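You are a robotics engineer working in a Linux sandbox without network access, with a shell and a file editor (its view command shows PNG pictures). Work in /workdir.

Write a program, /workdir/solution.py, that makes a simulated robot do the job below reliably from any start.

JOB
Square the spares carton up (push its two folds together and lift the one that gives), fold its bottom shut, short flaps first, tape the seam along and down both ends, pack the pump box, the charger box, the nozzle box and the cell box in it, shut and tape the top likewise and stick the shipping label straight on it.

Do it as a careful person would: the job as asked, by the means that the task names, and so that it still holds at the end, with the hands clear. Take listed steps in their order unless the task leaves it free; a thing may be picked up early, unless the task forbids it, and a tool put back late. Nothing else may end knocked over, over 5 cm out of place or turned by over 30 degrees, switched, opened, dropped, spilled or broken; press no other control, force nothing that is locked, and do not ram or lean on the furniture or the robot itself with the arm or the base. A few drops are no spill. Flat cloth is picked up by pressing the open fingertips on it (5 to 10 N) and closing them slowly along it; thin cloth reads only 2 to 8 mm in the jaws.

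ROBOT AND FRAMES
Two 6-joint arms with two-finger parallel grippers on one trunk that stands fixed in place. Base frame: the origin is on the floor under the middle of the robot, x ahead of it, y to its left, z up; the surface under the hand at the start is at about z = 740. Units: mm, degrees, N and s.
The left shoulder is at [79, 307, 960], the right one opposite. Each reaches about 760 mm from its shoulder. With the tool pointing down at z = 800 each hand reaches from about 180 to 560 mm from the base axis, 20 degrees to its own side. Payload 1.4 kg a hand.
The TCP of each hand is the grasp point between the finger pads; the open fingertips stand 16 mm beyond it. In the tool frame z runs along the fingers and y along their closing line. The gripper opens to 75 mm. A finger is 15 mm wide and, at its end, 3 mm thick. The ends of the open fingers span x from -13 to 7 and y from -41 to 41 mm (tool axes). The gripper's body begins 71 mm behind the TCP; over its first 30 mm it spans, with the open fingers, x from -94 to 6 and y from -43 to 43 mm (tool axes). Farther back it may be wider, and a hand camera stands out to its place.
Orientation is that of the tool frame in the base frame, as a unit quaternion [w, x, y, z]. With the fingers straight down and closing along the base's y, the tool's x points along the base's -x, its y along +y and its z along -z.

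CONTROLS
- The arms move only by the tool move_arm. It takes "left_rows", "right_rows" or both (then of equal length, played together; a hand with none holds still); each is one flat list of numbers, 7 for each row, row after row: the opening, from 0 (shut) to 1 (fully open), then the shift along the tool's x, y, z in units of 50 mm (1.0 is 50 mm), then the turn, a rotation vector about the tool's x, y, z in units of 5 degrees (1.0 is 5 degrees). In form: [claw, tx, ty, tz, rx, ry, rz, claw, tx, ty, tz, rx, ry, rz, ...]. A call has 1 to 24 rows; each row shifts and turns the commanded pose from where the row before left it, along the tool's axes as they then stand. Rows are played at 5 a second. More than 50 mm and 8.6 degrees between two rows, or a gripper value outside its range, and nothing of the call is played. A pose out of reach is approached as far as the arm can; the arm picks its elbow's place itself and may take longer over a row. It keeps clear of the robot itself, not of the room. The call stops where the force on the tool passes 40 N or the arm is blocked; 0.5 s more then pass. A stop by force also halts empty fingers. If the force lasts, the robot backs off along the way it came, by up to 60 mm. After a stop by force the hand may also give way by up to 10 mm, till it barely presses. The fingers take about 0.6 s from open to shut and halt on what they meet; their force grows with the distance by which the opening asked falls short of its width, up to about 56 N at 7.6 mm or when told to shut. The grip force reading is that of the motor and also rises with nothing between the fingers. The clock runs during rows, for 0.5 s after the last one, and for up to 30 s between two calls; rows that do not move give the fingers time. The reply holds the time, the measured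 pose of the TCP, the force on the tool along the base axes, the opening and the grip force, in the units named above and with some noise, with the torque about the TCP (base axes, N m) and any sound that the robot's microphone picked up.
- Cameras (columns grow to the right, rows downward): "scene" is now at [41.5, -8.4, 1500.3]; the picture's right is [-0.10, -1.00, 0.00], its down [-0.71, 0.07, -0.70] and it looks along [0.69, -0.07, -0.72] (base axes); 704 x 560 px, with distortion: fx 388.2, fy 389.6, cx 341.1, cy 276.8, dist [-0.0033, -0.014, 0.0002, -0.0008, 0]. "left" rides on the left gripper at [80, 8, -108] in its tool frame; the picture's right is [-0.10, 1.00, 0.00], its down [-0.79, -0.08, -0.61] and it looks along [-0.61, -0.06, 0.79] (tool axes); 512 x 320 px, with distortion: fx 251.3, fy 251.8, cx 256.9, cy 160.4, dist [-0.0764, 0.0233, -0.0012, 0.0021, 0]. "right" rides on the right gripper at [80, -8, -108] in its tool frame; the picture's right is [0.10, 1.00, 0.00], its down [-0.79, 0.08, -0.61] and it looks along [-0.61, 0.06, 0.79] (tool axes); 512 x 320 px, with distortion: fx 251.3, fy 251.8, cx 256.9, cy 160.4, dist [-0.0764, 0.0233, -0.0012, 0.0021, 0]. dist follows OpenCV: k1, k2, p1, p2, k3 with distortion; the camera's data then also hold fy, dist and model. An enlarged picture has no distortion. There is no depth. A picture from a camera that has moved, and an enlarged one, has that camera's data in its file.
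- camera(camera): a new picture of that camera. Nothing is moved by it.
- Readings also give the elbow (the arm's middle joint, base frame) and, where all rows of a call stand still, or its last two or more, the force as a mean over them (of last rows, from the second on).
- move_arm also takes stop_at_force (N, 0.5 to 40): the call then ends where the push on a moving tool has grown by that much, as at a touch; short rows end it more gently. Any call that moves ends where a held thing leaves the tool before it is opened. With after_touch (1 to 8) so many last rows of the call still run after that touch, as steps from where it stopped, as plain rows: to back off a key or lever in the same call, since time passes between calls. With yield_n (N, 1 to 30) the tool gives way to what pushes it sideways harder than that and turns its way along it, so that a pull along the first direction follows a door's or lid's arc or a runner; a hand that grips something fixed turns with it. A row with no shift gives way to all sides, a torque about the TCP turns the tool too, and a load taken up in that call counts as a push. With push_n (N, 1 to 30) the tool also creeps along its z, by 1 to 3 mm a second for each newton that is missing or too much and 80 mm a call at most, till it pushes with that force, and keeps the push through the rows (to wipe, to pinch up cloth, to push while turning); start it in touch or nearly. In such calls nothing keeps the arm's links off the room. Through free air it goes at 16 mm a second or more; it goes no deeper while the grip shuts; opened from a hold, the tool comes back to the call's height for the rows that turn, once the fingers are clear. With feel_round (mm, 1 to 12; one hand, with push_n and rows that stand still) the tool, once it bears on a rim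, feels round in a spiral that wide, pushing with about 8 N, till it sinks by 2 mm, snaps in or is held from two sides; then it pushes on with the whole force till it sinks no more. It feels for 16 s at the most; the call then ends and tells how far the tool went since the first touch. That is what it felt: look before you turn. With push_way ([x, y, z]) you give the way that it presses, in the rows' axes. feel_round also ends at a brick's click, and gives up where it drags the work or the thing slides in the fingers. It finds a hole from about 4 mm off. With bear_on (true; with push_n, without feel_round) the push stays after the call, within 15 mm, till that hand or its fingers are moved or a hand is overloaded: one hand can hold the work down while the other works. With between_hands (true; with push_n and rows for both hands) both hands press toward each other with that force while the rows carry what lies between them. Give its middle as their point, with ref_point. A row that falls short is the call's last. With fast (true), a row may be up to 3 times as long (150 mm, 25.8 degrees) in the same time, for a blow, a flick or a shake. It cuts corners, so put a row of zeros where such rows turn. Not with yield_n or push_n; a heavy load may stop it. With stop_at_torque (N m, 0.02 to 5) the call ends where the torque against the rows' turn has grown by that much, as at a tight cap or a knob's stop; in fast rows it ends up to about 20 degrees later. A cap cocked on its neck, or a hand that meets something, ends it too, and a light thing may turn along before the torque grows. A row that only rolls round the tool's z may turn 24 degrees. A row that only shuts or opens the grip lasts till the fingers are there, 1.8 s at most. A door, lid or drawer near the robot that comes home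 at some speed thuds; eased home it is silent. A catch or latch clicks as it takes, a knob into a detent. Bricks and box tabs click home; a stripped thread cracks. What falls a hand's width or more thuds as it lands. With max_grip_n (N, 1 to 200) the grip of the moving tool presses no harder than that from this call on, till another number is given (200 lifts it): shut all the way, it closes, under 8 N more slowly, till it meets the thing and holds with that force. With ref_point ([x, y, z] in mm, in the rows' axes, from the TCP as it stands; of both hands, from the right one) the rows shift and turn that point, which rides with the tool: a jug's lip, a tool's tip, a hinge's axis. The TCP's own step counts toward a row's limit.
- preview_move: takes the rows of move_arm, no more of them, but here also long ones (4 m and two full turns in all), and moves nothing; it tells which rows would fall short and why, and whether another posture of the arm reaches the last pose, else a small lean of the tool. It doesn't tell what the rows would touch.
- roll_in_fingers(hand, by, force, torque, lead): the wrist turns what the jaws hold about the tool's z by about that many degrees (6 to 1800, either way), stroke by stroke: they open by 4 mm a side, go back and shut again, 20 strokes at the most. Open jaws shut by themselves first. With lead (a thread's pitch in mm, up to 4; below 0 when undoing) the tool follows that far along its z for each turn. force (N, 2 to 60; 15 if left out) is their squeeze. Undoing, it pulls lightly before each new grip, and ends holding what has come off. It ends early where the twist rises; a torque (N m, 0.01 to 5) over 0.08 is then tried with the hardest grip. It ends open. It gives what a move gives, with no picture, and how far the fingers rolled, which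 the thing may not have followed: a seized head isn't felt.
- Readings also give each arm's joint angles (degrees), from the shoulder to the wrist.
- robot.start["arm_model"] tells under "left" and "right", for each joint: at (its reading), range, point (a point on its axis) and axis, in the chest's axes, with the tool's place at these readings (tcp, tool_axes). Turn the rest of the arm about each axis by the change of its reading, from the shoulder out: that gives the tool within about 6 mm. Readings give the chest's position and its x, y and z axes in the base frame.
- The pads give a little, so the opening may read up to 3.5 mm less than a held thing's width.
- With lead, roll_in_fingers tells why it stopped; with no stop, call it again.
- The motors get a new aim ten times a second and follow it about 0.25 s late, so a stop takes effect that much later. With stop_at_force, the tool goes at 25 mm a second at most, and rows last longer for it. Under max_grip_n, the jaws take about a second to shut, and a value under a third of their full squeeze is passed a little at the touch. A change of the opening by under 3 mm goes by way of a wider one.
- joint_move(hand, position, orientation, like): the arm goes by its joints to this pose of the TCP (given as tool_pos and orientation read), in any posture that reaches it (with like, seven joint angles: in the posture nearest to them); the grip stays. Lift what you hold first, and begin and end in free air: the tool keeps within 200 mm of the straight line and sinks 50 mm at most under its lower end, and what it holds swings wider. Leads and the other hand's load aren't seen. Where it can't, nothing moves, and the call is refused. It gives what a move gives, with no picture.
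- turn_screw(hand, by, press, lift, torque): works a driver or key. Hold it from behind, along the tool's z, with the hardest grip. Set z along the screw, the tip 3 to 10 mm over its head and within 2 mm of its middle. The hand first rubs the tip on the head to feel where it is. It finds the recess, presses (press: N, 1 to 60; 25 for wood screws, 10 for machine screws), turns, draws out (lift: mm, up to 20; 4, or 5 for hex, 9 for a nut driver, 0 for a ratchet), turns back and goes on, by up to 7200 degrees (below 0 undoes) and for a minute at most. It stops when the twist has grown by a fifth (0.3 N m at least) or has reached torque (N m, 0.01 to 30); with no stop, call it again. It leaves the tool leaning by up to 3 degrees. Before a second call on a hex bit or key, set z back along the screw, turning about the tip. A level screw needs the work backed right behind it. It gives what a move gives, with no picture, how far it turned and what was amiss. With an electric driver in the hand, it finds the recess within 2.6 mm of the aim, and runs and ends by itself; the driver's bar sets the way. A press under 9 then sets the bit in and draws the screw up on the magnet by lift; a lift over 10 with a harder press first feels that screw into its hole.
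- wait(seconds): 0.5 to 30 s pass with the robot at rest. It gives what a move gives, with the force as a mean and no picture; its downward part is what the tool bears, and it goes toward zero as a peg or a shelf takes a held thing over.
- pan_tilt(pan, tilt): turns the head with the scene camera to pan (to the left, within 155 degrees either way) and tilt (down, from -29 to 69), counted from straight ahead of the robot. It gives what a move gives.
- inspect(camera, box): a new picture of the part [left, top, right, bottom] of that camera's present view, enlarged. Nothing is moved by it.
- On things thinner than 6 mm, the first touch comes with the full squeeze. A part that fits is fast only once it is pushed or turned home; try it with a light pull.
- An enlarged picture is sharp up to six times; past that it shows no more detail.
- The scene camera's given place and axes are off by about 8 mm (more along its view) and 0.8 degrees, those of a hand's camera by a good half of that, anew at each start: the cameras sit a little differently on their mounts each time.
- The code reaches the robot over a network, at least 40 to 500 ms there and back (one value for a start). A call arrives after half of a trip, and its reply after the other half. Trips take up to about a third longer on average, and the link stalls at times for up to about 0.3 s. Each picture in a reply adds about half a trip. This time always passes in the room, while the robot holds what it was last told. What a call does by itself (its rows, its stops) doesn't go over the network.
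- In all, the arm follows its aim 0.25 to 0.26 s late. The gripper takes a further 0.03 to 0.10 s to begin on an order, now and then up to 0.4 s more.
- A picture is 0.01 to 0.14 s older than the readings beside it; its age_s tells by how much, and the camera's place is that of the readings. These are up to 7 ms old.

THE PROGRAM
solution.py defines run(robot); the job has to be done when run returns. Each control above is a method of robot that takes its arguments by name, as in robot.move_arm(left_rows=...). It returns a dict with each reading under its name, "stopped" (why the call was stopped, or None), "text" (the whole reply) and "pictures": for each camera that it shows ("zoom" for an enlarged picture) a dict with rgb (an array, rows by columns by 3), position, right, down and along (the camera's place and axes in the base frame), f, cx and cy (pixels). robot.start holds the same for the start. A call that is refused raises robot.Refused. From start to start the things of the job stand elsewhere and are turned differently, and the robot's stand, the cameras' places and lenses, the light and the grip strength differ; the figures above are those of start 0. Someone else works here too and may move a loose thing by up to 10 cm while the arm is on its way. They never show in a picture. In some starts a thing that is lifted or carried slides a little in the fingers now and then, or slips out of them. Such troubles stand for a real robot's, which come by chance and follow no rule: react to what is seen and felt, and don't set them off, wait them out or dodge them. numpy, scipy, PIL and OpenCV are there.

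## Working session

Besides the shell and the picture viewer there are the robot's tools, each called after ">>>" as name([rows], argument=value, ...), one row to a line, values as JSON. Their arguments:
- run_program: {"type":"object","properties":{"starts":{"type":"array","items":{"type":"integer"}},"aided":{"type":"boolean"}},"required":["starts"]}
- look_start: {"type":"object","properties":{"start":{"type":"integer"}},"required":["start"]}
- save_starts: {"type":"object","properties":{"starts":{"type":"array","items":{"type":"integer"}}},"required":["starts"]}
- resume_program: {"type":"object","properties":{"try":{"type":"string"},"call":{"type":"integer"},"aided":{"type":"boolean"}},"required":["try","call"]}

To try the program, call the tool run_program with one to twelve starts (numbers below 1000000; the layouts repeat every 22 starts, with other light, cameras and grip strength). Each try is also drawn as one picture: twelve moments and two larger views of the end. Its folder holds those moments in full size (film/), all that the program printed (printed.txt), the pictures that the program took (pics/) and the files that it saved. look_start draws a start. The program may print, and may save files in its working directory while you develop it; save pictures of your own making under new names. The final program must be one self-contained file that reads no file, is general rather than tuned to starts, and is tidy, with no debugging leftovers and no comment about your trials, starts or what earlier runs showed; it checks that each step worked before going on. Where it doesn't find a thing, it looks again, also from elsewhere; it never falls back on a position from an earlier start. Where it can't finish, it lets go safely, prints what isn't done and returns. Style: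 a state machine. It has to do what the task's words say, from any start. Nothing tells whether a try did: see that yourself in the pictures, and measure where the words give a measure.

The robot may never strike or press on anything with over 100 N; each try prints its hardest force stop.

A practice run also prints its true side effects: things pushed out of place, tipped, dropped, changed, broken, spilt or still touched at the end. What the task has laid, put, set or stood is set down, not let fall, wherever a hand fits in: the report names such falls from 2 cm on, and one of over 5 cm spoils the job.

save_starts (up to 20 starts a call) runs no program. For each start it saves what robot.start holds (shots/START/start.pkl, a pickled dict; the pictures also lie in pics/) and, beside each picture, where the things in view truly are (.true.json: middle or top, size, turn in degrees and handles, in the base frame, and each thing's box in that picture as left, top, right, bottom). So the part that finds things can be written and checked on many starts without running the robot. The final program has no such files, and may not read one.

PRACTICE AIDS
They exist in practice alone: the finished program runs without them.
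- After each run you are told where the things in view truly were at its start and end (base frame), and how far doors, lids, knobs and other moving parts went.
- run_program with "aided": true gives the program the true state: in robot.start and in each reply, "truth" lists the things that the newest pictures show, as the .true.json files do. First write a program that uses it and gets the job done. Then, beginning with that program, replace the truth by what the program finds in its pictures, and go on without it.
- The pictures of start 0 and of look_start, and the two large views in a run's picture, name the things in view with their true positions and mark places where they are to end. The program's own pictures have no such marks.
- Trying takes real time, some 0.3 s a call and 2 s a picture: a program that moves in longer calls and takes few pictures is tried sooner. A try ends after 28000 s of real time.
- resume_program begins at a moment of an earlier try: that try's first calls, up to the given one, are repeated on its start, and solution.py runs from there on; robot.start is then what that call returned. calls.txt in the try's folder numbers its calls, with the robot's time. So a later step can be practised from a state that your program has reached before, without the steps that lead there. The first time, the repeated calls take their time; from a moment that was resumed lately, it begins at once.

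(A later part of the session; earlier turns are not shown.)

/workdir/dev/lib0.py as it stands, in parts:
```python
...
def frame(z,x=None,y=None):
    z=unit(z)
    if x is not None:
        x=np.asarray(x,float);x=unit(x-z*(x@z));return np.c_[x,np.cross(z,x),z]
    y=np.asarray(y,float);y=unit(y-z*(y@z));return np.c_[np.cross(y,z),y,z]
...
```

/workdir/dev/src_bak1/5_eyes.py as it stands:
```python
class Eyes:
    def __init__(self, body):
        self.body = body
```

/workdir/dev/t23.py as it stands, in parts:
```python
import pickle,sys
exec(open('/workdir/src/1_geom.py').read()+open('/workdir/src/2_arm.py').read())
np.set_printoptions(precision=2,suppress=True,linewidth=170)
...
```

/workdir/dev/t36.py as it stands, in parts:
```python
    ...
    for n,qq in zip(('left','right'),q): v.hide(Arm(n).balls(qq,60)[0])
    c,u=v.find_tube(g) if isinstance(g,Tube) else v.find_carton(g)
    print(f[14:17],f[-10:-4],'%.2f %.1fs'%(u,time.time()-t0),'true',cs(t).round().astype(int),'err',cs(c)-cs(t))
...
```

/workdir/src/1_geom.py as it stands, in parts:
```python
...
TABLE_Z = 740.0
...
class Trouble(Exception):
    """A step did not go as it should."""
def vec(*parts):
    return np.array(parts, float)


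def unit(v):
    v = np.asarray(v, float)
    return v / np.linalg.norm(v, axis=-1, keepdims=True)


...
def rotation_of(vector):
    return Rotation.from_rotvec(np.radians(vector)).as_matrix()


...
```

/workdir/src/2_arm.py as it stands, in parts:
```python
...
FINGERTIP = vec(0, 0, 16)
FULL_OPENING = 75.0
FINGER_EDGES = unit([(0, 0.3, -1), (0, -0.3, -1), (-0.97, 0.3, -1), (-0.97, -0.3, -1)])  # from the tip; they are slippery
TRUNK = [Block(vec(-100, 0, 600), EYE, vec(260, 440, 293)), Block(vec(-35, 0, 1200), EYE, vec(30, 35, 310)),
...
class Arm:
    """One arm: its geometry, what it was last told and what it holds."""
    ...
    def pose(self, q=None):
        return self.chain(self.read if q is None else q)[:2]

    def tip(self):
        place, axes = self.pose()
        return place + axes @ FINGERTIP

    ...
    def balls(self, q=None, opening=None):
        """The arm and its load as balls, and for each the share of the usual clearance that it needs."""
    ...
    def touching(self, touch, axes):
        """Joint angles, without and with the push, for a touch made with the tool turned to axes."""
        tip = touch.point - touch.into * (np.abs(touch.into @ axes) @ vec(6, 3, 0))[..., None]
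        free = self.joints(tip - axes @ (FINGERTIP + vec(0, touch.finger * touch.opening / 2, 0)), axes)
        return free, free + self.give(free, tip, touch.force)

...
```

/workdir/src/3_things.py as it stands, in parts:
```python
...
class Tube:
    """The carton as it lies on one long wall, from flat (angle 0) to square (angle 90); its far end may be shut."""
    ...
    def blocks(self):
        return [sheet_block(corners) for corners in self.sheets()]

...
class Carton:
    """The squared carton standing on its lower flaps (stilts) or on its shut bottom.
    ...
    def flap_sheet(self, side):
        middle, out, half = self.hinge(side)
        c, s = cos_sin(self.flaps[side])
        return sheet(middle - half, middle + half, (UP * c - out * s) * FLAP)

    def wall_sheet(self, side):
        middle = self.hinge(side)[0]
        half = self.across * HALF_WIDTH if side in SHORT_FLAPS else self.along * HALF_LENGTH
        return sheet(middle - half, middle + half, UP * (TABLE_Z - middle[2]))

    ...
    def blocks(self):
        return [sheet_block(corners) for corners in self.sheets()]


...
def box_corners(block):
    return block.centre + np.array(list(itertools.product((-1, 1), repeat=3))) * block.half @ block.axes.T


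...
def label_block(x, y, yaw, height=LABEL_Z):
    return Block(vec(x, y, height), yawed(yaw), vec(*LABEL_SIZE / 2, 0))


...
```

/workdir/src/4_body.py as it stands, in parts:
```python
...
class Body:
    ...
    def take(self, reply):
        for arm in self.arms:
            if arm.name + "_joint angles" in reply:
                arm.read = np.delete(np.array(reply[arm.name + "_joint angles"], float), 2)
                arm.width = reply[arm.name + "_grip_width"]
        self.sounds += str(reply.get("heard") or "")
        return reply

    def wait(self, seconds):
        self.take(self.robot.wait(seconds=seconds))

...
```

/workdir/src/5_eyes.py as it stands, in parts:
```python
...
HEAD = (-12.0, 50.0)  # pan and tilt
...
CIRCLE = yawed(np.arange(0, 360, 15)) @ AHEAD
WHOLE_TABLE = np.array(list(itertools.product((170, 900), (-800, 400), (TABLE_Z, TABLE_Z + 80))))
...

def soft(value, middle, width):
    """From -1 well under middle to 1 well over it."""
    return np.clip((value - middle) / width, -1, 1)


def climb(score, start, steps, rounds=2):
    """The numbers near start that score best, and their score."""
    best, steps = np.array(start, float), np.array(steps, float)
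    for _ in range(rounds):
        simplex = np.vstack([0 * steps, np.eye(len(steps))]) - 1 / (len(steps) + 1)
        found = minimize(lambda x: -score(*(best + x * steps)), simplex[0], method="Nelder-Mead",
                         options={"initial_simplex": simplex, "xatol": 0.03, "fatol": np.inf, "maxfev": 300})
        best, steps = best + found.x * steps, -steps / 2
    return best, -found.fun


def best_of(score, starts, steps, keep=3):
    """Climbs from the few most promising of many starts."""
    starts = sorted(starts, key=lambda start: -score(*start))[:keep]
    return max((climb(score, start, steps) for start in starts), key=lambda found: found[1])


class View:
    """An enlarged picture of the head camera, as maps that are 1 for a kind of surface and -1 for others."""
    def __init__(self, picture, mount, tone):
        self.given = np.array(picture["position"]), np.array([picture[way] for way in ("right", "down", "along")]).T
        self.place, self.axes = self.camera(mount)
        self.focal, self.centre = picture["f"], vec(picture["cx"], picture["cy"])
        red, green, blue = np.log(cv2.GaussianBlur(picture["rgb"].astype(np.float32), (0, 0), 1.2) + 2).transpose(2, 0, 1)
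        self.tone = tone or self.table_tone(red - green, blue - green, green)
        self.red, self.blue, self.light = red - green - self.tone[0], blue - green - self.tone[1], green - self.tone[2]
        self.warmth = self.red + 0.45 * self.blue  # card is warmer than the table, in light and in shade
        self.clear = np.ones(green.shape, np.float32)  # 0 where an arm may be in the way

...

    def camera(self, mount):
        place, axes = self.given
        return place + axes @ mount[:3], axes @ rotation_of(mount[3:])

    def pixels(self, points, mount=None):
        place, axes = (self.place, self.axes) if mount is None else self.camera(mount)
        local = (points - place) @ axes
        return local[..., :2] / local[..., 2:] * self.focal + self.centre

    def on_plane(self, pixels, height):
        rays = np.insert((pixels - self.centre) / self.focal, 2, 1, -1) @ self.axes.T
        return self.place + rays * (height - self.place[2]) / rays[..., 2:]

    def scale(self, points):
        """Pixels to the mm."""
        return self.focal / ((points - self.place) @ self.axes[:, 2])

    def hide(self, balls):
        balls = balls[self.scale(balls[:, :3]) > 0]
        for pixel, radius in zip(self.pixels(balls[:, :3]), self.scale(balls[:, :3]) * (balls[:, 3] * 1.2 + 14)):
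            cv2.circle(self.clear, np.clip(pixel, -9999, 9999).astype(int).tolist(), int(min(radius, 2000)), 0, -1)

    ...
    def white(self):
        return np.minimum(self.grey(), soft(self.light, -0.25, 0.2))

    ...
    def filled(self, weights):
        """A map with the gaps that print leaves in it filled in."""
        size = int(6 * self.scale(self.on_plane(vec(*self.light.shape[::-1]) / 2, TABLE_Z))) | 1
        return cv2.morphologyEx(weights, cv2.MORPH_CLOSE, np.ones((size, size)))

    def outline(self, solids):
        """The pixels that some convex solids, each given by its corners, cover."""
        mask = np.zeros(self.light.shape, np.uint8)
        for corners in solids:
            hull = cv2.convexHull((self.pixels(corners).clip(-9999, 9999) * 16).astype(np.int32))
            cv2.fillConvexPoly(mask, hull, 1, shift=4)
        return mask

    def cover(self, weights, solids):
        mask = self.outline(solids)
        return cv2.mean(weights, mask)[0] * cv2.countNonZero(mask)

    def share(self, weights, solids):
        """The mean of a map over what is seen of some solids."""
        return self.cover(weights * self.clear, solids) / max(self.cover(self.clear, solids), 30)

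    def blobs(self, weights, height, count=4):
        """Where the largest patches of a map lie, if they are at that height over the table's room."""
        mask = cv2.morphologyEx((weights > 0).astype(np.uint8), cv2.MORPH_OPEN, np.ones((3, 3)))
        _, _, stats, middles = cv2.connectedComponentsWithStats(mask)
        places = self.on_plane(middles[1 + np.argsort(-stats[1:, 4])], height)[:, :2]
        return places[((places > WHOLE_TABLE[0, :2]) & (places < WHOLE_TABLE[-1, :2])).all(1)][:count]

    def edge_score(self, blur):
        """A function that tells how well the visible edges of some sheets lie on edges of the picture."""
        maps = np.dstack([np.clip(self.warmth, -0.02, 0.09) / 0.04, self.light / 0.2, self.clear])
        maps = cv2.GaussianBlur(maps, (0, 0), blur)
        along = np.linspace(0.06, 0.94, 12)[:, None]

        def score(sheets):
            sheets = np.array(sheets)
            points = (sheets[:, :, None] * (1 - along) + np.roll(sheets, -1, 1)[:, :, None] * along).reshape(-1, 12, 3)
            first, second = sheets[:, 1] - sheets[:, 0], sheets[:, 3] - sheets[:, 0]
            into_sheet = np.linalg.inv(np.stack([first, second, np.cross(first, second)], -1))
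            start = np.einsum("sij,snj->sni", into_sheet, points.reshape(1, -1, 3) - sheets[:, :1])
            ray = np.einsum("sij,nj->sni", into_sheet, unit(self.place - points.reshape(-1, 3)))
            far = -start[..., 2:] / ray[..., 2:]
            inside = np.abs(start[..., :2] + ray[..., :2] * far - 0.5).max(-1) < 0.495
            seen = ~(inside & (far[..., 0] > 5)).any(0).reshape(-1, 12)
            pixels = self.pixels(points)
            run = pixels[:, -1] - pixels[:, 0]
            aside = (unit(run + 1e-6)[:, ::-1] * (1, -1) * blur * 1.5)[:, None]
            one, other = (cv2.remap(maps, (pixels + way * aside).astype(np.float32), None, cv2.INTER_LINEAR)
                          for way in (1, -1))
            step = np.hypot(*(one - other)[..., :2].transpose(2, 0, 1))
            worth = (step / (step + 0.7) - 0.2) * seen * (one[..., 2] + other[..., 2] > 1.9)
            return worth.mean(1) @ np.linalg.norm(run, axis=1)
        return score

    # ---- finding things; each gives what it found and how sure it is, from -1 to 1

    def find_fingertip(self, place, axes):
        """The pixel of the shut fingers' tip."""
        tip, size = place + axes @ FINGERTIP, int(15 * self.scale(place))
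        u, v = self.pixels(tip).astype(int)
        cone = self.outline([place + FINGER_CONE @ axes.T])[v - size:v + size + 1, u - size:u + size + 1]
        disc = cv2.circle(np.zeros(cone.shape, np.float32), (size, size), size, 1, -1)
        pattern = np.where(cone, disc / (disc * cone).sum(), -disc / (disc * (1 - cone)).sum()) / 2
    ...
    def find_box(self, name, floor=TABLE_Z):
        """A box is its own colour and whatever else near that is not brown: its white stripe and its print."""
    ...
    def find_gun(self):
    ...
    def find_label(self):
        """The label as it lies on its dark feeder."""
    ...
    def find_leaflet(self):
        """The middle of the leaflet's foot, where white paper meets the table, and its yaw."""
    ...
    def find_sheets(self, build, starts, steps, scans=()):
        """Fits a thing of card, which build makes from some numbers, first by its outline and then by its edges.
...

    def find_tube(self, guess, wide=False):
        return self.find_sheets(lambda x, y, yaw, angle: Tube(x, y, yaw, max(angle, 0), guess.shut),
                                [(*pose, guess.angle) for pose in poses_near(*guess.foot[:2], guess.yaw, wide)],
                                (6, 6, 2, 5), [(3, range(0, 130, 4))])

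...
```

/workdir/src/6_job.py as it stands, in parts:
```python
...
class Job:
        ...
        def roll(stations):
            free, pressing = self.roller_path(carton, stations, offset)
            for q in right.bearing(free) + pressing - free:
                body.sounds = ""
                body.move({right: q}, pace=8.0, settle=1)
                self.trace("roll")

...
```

View /tmp/m.png

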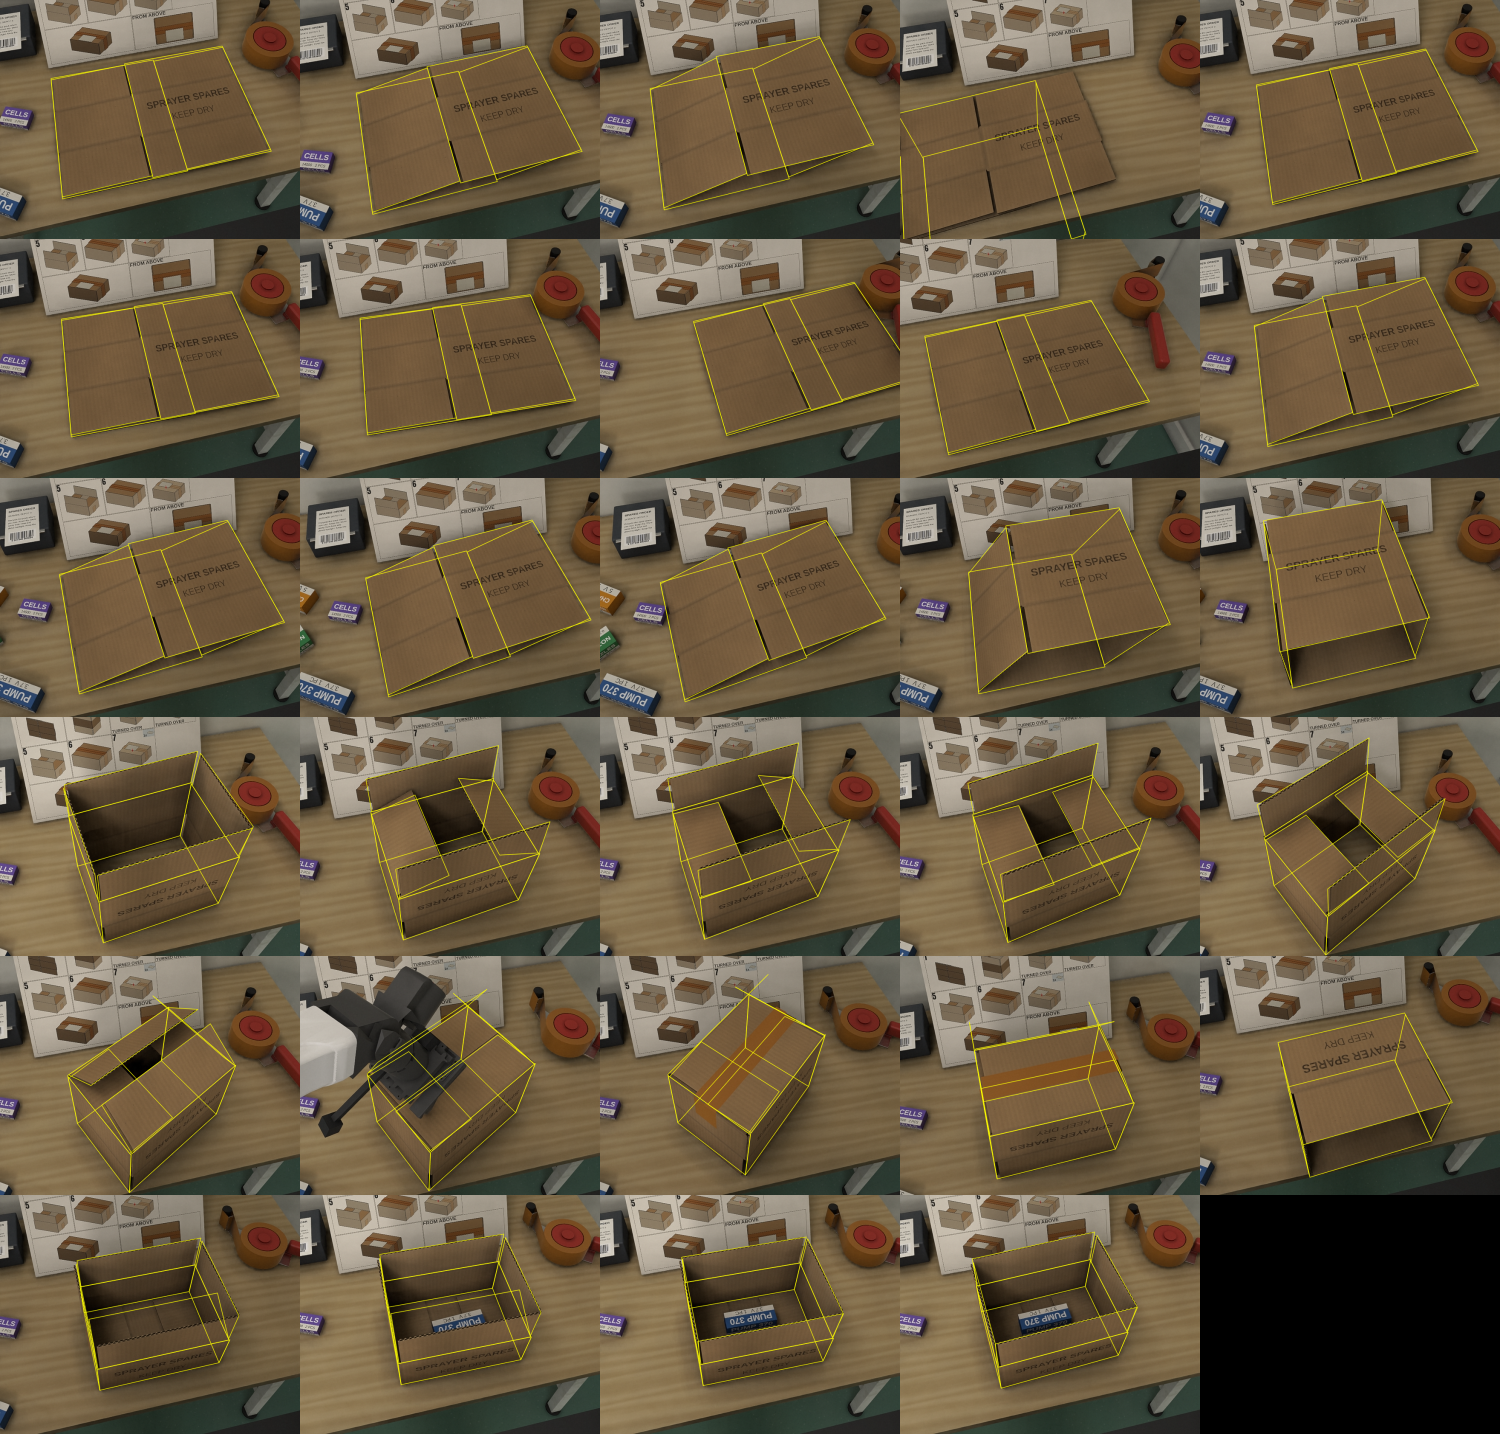

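```bash
cd /workdir; python3 - <<'EOF'
p='/workdir/src/5_eyes.py';s=open(p).read()
a=s.index('    def edge_score(');b=s.index('    # ---- finding things')
s=s[:a]+'''    def edge_score(self, blur):
        """A function that tells how well the visible edges of some sheets lie on edges of the picture.

        An edge is a step in warmth or light, or the line of fluting where card is cut.
        """
        fluting = np.abs(self.light - cv2.GaussianBlur(self.light, (0, 0), 3)) * (self.light > -1.8)
        maps = np.dstack([np.clip(self.warmth, -0.02, 0.09) / 0.04, self.light / 0.2, self.clear, fluting / 0.04])
        maps = cv2.GaussianBlur(maps, (0, 0), blur)
        along = np.linspace(0.06, 0.94, 12)[:, None]

        def score(sheets):
            sheets = np.array(sheets)
            points = (sheets[:, :, None] * (1 - along) + np.roll(sheets, -1, 1)[:, :, None] * along).reshape(-1, 12, 3)
            first, second = sheets[:, 1] - sheets[:, 0], sheets[:, 3] - sheets[:, 0]
            normals = np.cross(first, second)
            into_sheet = np.linalg.inv(np.stack([first, second, normals], -1))
            start = np.einsum("sij,snj->sni", into_sheet, points.reshape(1, -1, 3) - sheets[:, :1])
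            ray = np.einsum("sij,nj->sni", into_sheet, unit(self.place - points.reshape(-1, 3)))
            far = -start[..., 2:] / ray[..., 2:]
            inside = np.abs(start[..., :2] + ray[..., :2] * far - 0.5).max(-1) < 0.495
            seen = ~(inside & (far[..., 0] > 5)).any(0).reshape(-1, 12)
            pixels = self.pixels(points)
            run = pixels[:, -1] - pixels[:, 0]
            aside = (unit(run + 1e-6)[:, ::-1] * (1, -1) * blur * 1.5)[:, None]
            one, on, other = (cv2.remap(maps, (pixels + way * aside).astype(np.float32), None, cv2.INTER_LINEAR)
                              for way in (1, 0, -1))
            step = np.sqrt(((one - other)[..., :2] ** 2).sum(-1) + on[..., 3] ** 2)
            worth = (step / (step + 1) - 0.3) * seen * (on[..., 2] > 0.98)
            facing = np.abs((unit(normals) * unit(self.place - sheets.mean(1))).sum(1))
            return worth.mean(1) @ (np.linalg.norm(run, axis=1) * np.repeat(np.minimum(1, facing / 0.15), 4))
        return score

'''+s[b:]
a=s.index('    def find_tube(')
s=s[:a]+'''    def find_tube(self, guess, wide):
        return self.find_sheets(lambda x, y, yaw, angle: Tube(x, y, yaw, max(angle, 0), guess.shut),
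                                [(*pose, guess.angle) for pose in poses_near(*guess.foot[:2], guess.yaw, wide)],
                                (6, 6, 2, 5), [(3, range(0, 130, 4))])

    def find_carton(self, guess, wide, loose):
        """The flaps named in loose may stand at any angle; the others are taken to be as guessed."""
        def build(x, y, yaw, skew, *flaps):
            return Carton(x, y, yaw, guess.stilts, guess.flaps | dict(zip(loose, flaps)), np.clip(skew, -12, 12))

        rest = guess.skew, *(guess.flaps[side] for side in loose)
        return self.find_sheets(build, [(*pose, *rest) for pose in poses_near(*guess.centre[:2], guess.yaw, wide)],
                                (5, 5, 2, 2) + (6,) * len(loose), [(4 + k, range(-9, 100, 3)) for k in range(len(loose))])

    def find_stuck_label(self, carton):
        paper = self.filled(self.white()) * self.clear * self.outline([carton.top + CIRCLE * 160])
        paper = np.where(self.outline(carton.sheets()), paper, np.minimum(paper, 0))

        def score(*pose):
            return self.cover(paper, [box_corners(label_block(*pose, carton.top[2]))])

        starts = [(*place, carton.yaw + yaw) for place in self.blobs(paper, carton.top[2]) for yaw in range(0, 180, 15)]
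        if not starts:
            return None, -1
        label = label_block(*best_of(score, starts, (8, 8, 6))[0], carton.top[2])
        return label, self.share(paper, [box_corners(label)])


def poses_near(x, y, yaw, wide):
    steps = range(-240, 241, 60) if wide else (-40, 0, 40)
    return [(x + dx, y + dy, yaw + turned) for dx in steps for dy in steps for turned in (-20, 0, 20)]


def solids_of(thing):
    if isinstance(thing, Block):
        return [box_corners(thing)]
    return [box_corners(block) for block in thing.blocks()]


class Eyes:
    """The head camera: aims enlarged pictures, finds things in them, and calibrates itself and the arms."""

    def __init__(self, body):
        self.body = body
        self.mount = np.zeros(6)  # how far the camera is shifted and turned from where it is said to be
        self.tone = self.head = self.wide = self.last = None
        self.sightings = []

    def turn_head(self, head):
        if head != self.head:
            self.head = head
            self.body.take(self.body.robot.pan_tilt(pan=head[0], tilt=head[1]))
            self.body.wait(0.5)
            self.wide = View(self.body.robot.camera(camera="scene")["pictures"]["scene"], self.mount, (0, 0, 0))

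    def view(self, points, margin=50.0, head=HEAD):
        """A new picture that shows some points with a margin round them."""
        self.turn_head(head)
        pixels, whole = self.wide.pixels(points, self.mount), vec(*self.wide.light.shape[::-1])
        size = np.ptp(pixels, axis=0) + 2 * margin * self.wide.scale(points).max()
        size = whole * np.clip((size / whole).max(), 1 / 6, 1)
        corner = np.clip((pixels.min(0) + pixels.max(0) - size) / 2, 0, whole - size)
        reply = self.body.robot.inspect(camera="scene", box=np.append(corner, corner + size).astype(int).tolist())
        view = View(reply["pictures"]["zoom"], self.mount, self.tone)
        self.tone = view.tone
        for arm in self.body.arms:
            view.hide(arm.balls()[0])
        return view

    def find(self, what, guess, finder, least):
        """Looks closely where a thing should be; failing that over the whole table, also with the head turned.

        finder takes a view, a guess and whether to search widely; least is how sure it has to be.
        """
        heads = [HEAD, (HEAD[0] + 25, HEAD[1] + 8), (HEAD[0] - 25, HEAD[1] + 8)]
        for head in ([None] if guess else []) + heads:
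            thing = finder(self.view(WHOLE_TABLE, 0, head), guess, True)[0] if head else guess
            for _ in range(2):
                if thing is None:
                    break
                points = np.vstack(solids_of(thing))
                view = self.view(points, head=head or HEAD)
                thing, sure = finder(view, thing, False)
                if sure > least and np.linalg.norm(np.vstack(solids_of(thing)).mean(0) - points.mean(0)) < 40:
                    self.last = what, view, points, solids_of(thing)
                    return thing
        raise Unseen(f"the {what} is not to be seen")

    def make_sure_unmoved(self):
        """Looks whether bare table has come to light where the thing last found was."""
        if self.last:
            (what, before, points, solids), self.last = self.last, None
            now = self.view(points)
            if now.focal == before.focal:
                there = (before.outline(solids) * before.clear * now.clear > 0) & (before.bare() < -0.5)
                gone = cv2.erode((there & (now.bare() > 0.3)).astype(np.uint8), np.ones((5, 5))).sum()
                if gone > max(0.04 * there.sum(), 60 * now.scale(points[0]) ** 2):
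                    raise Trouble(f"the {what} has been moved")

    def tube(self, guess):
        return self.find("carton", guess, View.find_tube, 0.72)

    def carton(self, guess, loose=()):
        return self.find("carton", guess, lambda view, near, wide: view.find_carton(near, wide, loose), 0.7)

    def gun(self, guess):
        return self.find("tape gun", guess, lambda view, *_: view.find_gun(), 0.6)

    def label(self, guess):
        return self.find("label", guess, lambda view, *_: view.find_label(), 0.8)

    def stuck_label(self, carton):
        return self.find("label", carton, lambda view, *_: view.find_stuck_label(carton), 0.7)

    def box(self, name, guess, but=()):
        """A box on the table; but lists things that are not to be mistaken for it."""
        def finder(view, *_):
            view.clear *= 1 - view.outline([solid for thing in but for solid in solids_of(thing)])
            return view.find_box(name)

        return self.find(f"{name} box", guess, finder, 0.5)

    def packed_box(self, name, guess, carton):
        """A box in the open carton, as far as the near side lets it be seen; None if there is none."""
        view = self.view(box_corners(guess), 70)
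        near = [carton.flap_sheet("near"), carton.wall_sheet("near")]
        view.clear *= view.outline([np.vstack(carton.sheets())]) * (1 - cv2.dilate(view.outline(near), np.ones((15, 15))))
        box, sure = view.find_box(name, guess.centre[2] - guess.half[2])
        return box if sure > 0.4 else None

    def table(self):
        """The leaflet's foot, and the corners of the part of the table that is in view."""
        for _ in range(3):
            view = self.view(WHOLE_TABLE, 0)
            leaflet, sure = view.find_leaflet()
            if sure > 0.35:
                brown = cv2.morphologyEx((view.brown() > 0).astype(np.uint8), cv2.MORPH_OPEN, np.ones((9, 9)))
                x, y, _ = view.on_plane(np.argwhere(brown)[:, ::-1], TABLE_Z).T
                near = (x < leaflet[0]) & (np.abs(y - leaflet[1]) < 520)
                return leaflet, np.percentile([x[near], y[near]], (0.5, 99.5), axis=1), view
        raise Unseen("the leaflet is not to be seen")

    def sight(self, arm, on_table=False):
        """Notes where the camera sees an arm's shut fingertips."""
        view = self.view(arm.tip()[None], 80)
        pixel, sure = view.find_fingertip(*arm.pose())
        if sure > 0.7:
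            self.sightings.append((arm, arm.read, view.given, (pixel - view.centre) / view.focal, on_table))
        return sure > 0.7

    def calibrate(self):
        """Fits the camera's mount, the arms' bases and their joints' zeros to the sightings; tells the misfit."""
        spread = np.concatenate([[8, 8, 10, 0.8, 0.8, 0.8]] + [[5, 5, 5, 1, 1, 1, 2, 2, 2]] * 2)

        def adopt(numbers):
            self.mount = numbers[:6]
            for arm, own in zip(self.body.arms, numbers[6:].reshape(2, 9)):
                arm.base, arm.offsets = Arm(arm.name).base + own[:3], own[3:]

        def misfit(shares):
            adopt(shares * spread)
            misses = []
            for arm, q, given, ray, on_table in self.sightings:
                place, axes = arm.pose(q)
                tip, (camera, camera_axes) = place + axes @ FINGERTIP, mounted(given, self.mount)
                local = (tip - camera) @ camera_axes
                misses += [*(local[:2] - ray * local[2]), on_table * (tip[2] - np.abs(axes[2]) @ TIP_HALF - TABLE_Z)]
            return np.concatenate([misses, shares])

        fit = least_squares(misfit, np.zeros(len(spread)), loss="soft_l1", f_scale=2.0)
        return np.median(np.linalg.norm(misfit(fit.x)[:-len(spread)].reshape(-1, 3), axis=1))


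'''
s=s.replace('''        self.place, self.axes = self.camera(mount)''','''        self.place, self.axes = mounted(self.given, mount)''').replace('''    def camera(self, mount):
        place, axes = self.given
        return place + axes @ mount[:3], axes @ rotation_of(mount[3:])

''','').replace('else self.camera(mount)','else mounted(self.given, mount)').replace('''def climb(''','''def mounted(camera, mount):
    """A camera's place and axes, shifted and turned in its own frame."""
    return camera[0] + camera[1] @ mount[:3], camera[1] @ rotation_of(mount[3:])


def climb(''').replace('''    def outline(self''','''    def bare(self):
        return np.minimum(np.minimum(self.brown(), soft(0.035, self.warmth, 0.02)), soft(self.blue, -0.5, 0.05))

    def outline(self''').replace('''def soft(''','''class Unseen(Trouble):
    """A thing was looked for and not found."""


def soft(''')
open(p,'w').write(s)
p='/workdir/src/2_arm.py';s=open(p).read()
s=s.replace('FULL_OPENING = 75.0\n','TIP_HALF = vec(6, 3, 0)  # half the size of the shut fingertips\nFULL_OPENING = 75.0\n').replace('@ vec(6, 3, 0))','@ TIP_HALF)')
open(p,'w').write(s)
EOF
sed -i 's/c,u=v.find_tube(g) if isinstance(g,Tube) else v.find_carton(g)/c,u=v.find_tube(g,False) if isinstance(g,Tube) else v.find_carton(g.folded(left=92,right=92) if t.flaps["left"]>90 and t.flaps["right"]>90 else g,False,LONG_FLAPS if t.yaw>20 else SHORT_FLAPS if t.flaps["far"]<20 else ())/' dev/t36.py; python3 dev/t36.py | tail -17
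```

```text
048 0110.5 0.94 0.5s true [420 -52  -1  53] err [ 0.1 -0.1 -0.   2.6]
048 0163.9 0.94 0.6s true [429 -76   1  89] err [ 0.4 -3.5 -0.5  2.1]
052 0209.6 0.87 1.3s true [ 385 -147    6    0    0    0    0    0] err [ 0.   4.2  0.3  1.4  2.6 -0.2 -0.1 -0.4]
052 0260.5 0.91 1.2s true [ 387 -146    6    0   65   66    0    0] err [-0.4  3.3  0.5  0.1 -2.8 -0.2  0.   0. ]
052 0299.7 0.93 1.1s true [ 391 -145    8    0   93   65    0    0] err [-0.1 -0.5  0.  -1.7 -0.7  0.4  0.   0. ]
052 0332.4 0.93 1.2s true [ 384 -137   10    0   92   94    0    0] err [ 0.3 -1.3  0.6 -2.5 -1.7  1.7  0.   0. ]
052 0366.4 0.90 1.3s true [ 385 -146   27    0   92   93    0    0] err [-0.5 -0.3  0.4 -1.5 -0.3 -1.  -1.9  2.3]
052 0422.2 0.92 1.1s true [ 385 -144   28    0   92   93   52   53] err [ 1.1 -0.5  0.  -2.6 -0.3 -1.  -1.1  0.9]
052 0476.6 0.93 1.1s true [ 386 -143   28    0   92   93   90   90] err [ 1.9 -0.6  0.  -2.8 -0.2 -0.9  3.6  1.3]
054 0590.4 0.76 1.1s true [ 416 -143   40    0   92   93   90   90] err [ 2.6 -2.4 -0.4 -2.5 -0.2 -0.9  3.7 -0.3]
057 0622.4 0.80 0.6s true [ 402 -129    2    0   92   93   90   90] err [-0.8 -1.1 -0.1 -1.8 -0.1 -0.8  0.   0.1]
057 0668.2 0.92 0.5s true [ 386 -142    3   90] err [ 0.7 -4.8  0.2  2.4]
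057 0715.7 0.87 1.1s true [ 389 -143    1    0    0    0    0    1] err [-0.1 -1.2 -0.5  2.1 84.4  0.5  0.4 -1.2]
058 0791.4 0.88 1.2s true [ 391 -139   -1    0    0    0   -2    1] err [ 0.2 -2.3  0.4  2.1 87.   0.1  1.1  0. ]
058 0828.6 0.87 1.1s true [ 392 -139   -1    0    0    0    2    1] err [-1.  -2.2  0.5  1.8 37.8 -0.1  0.   0. ]
058 0905.4 0.88 1.0s true [ 396 -130    4    0    0    0   -2    1] err [ 0.3 -0.7 -0.7  2.  37.5  0.1  3.   0.1]
[-12.7   1.1   7.1   0.4   0.7   0.4]
```

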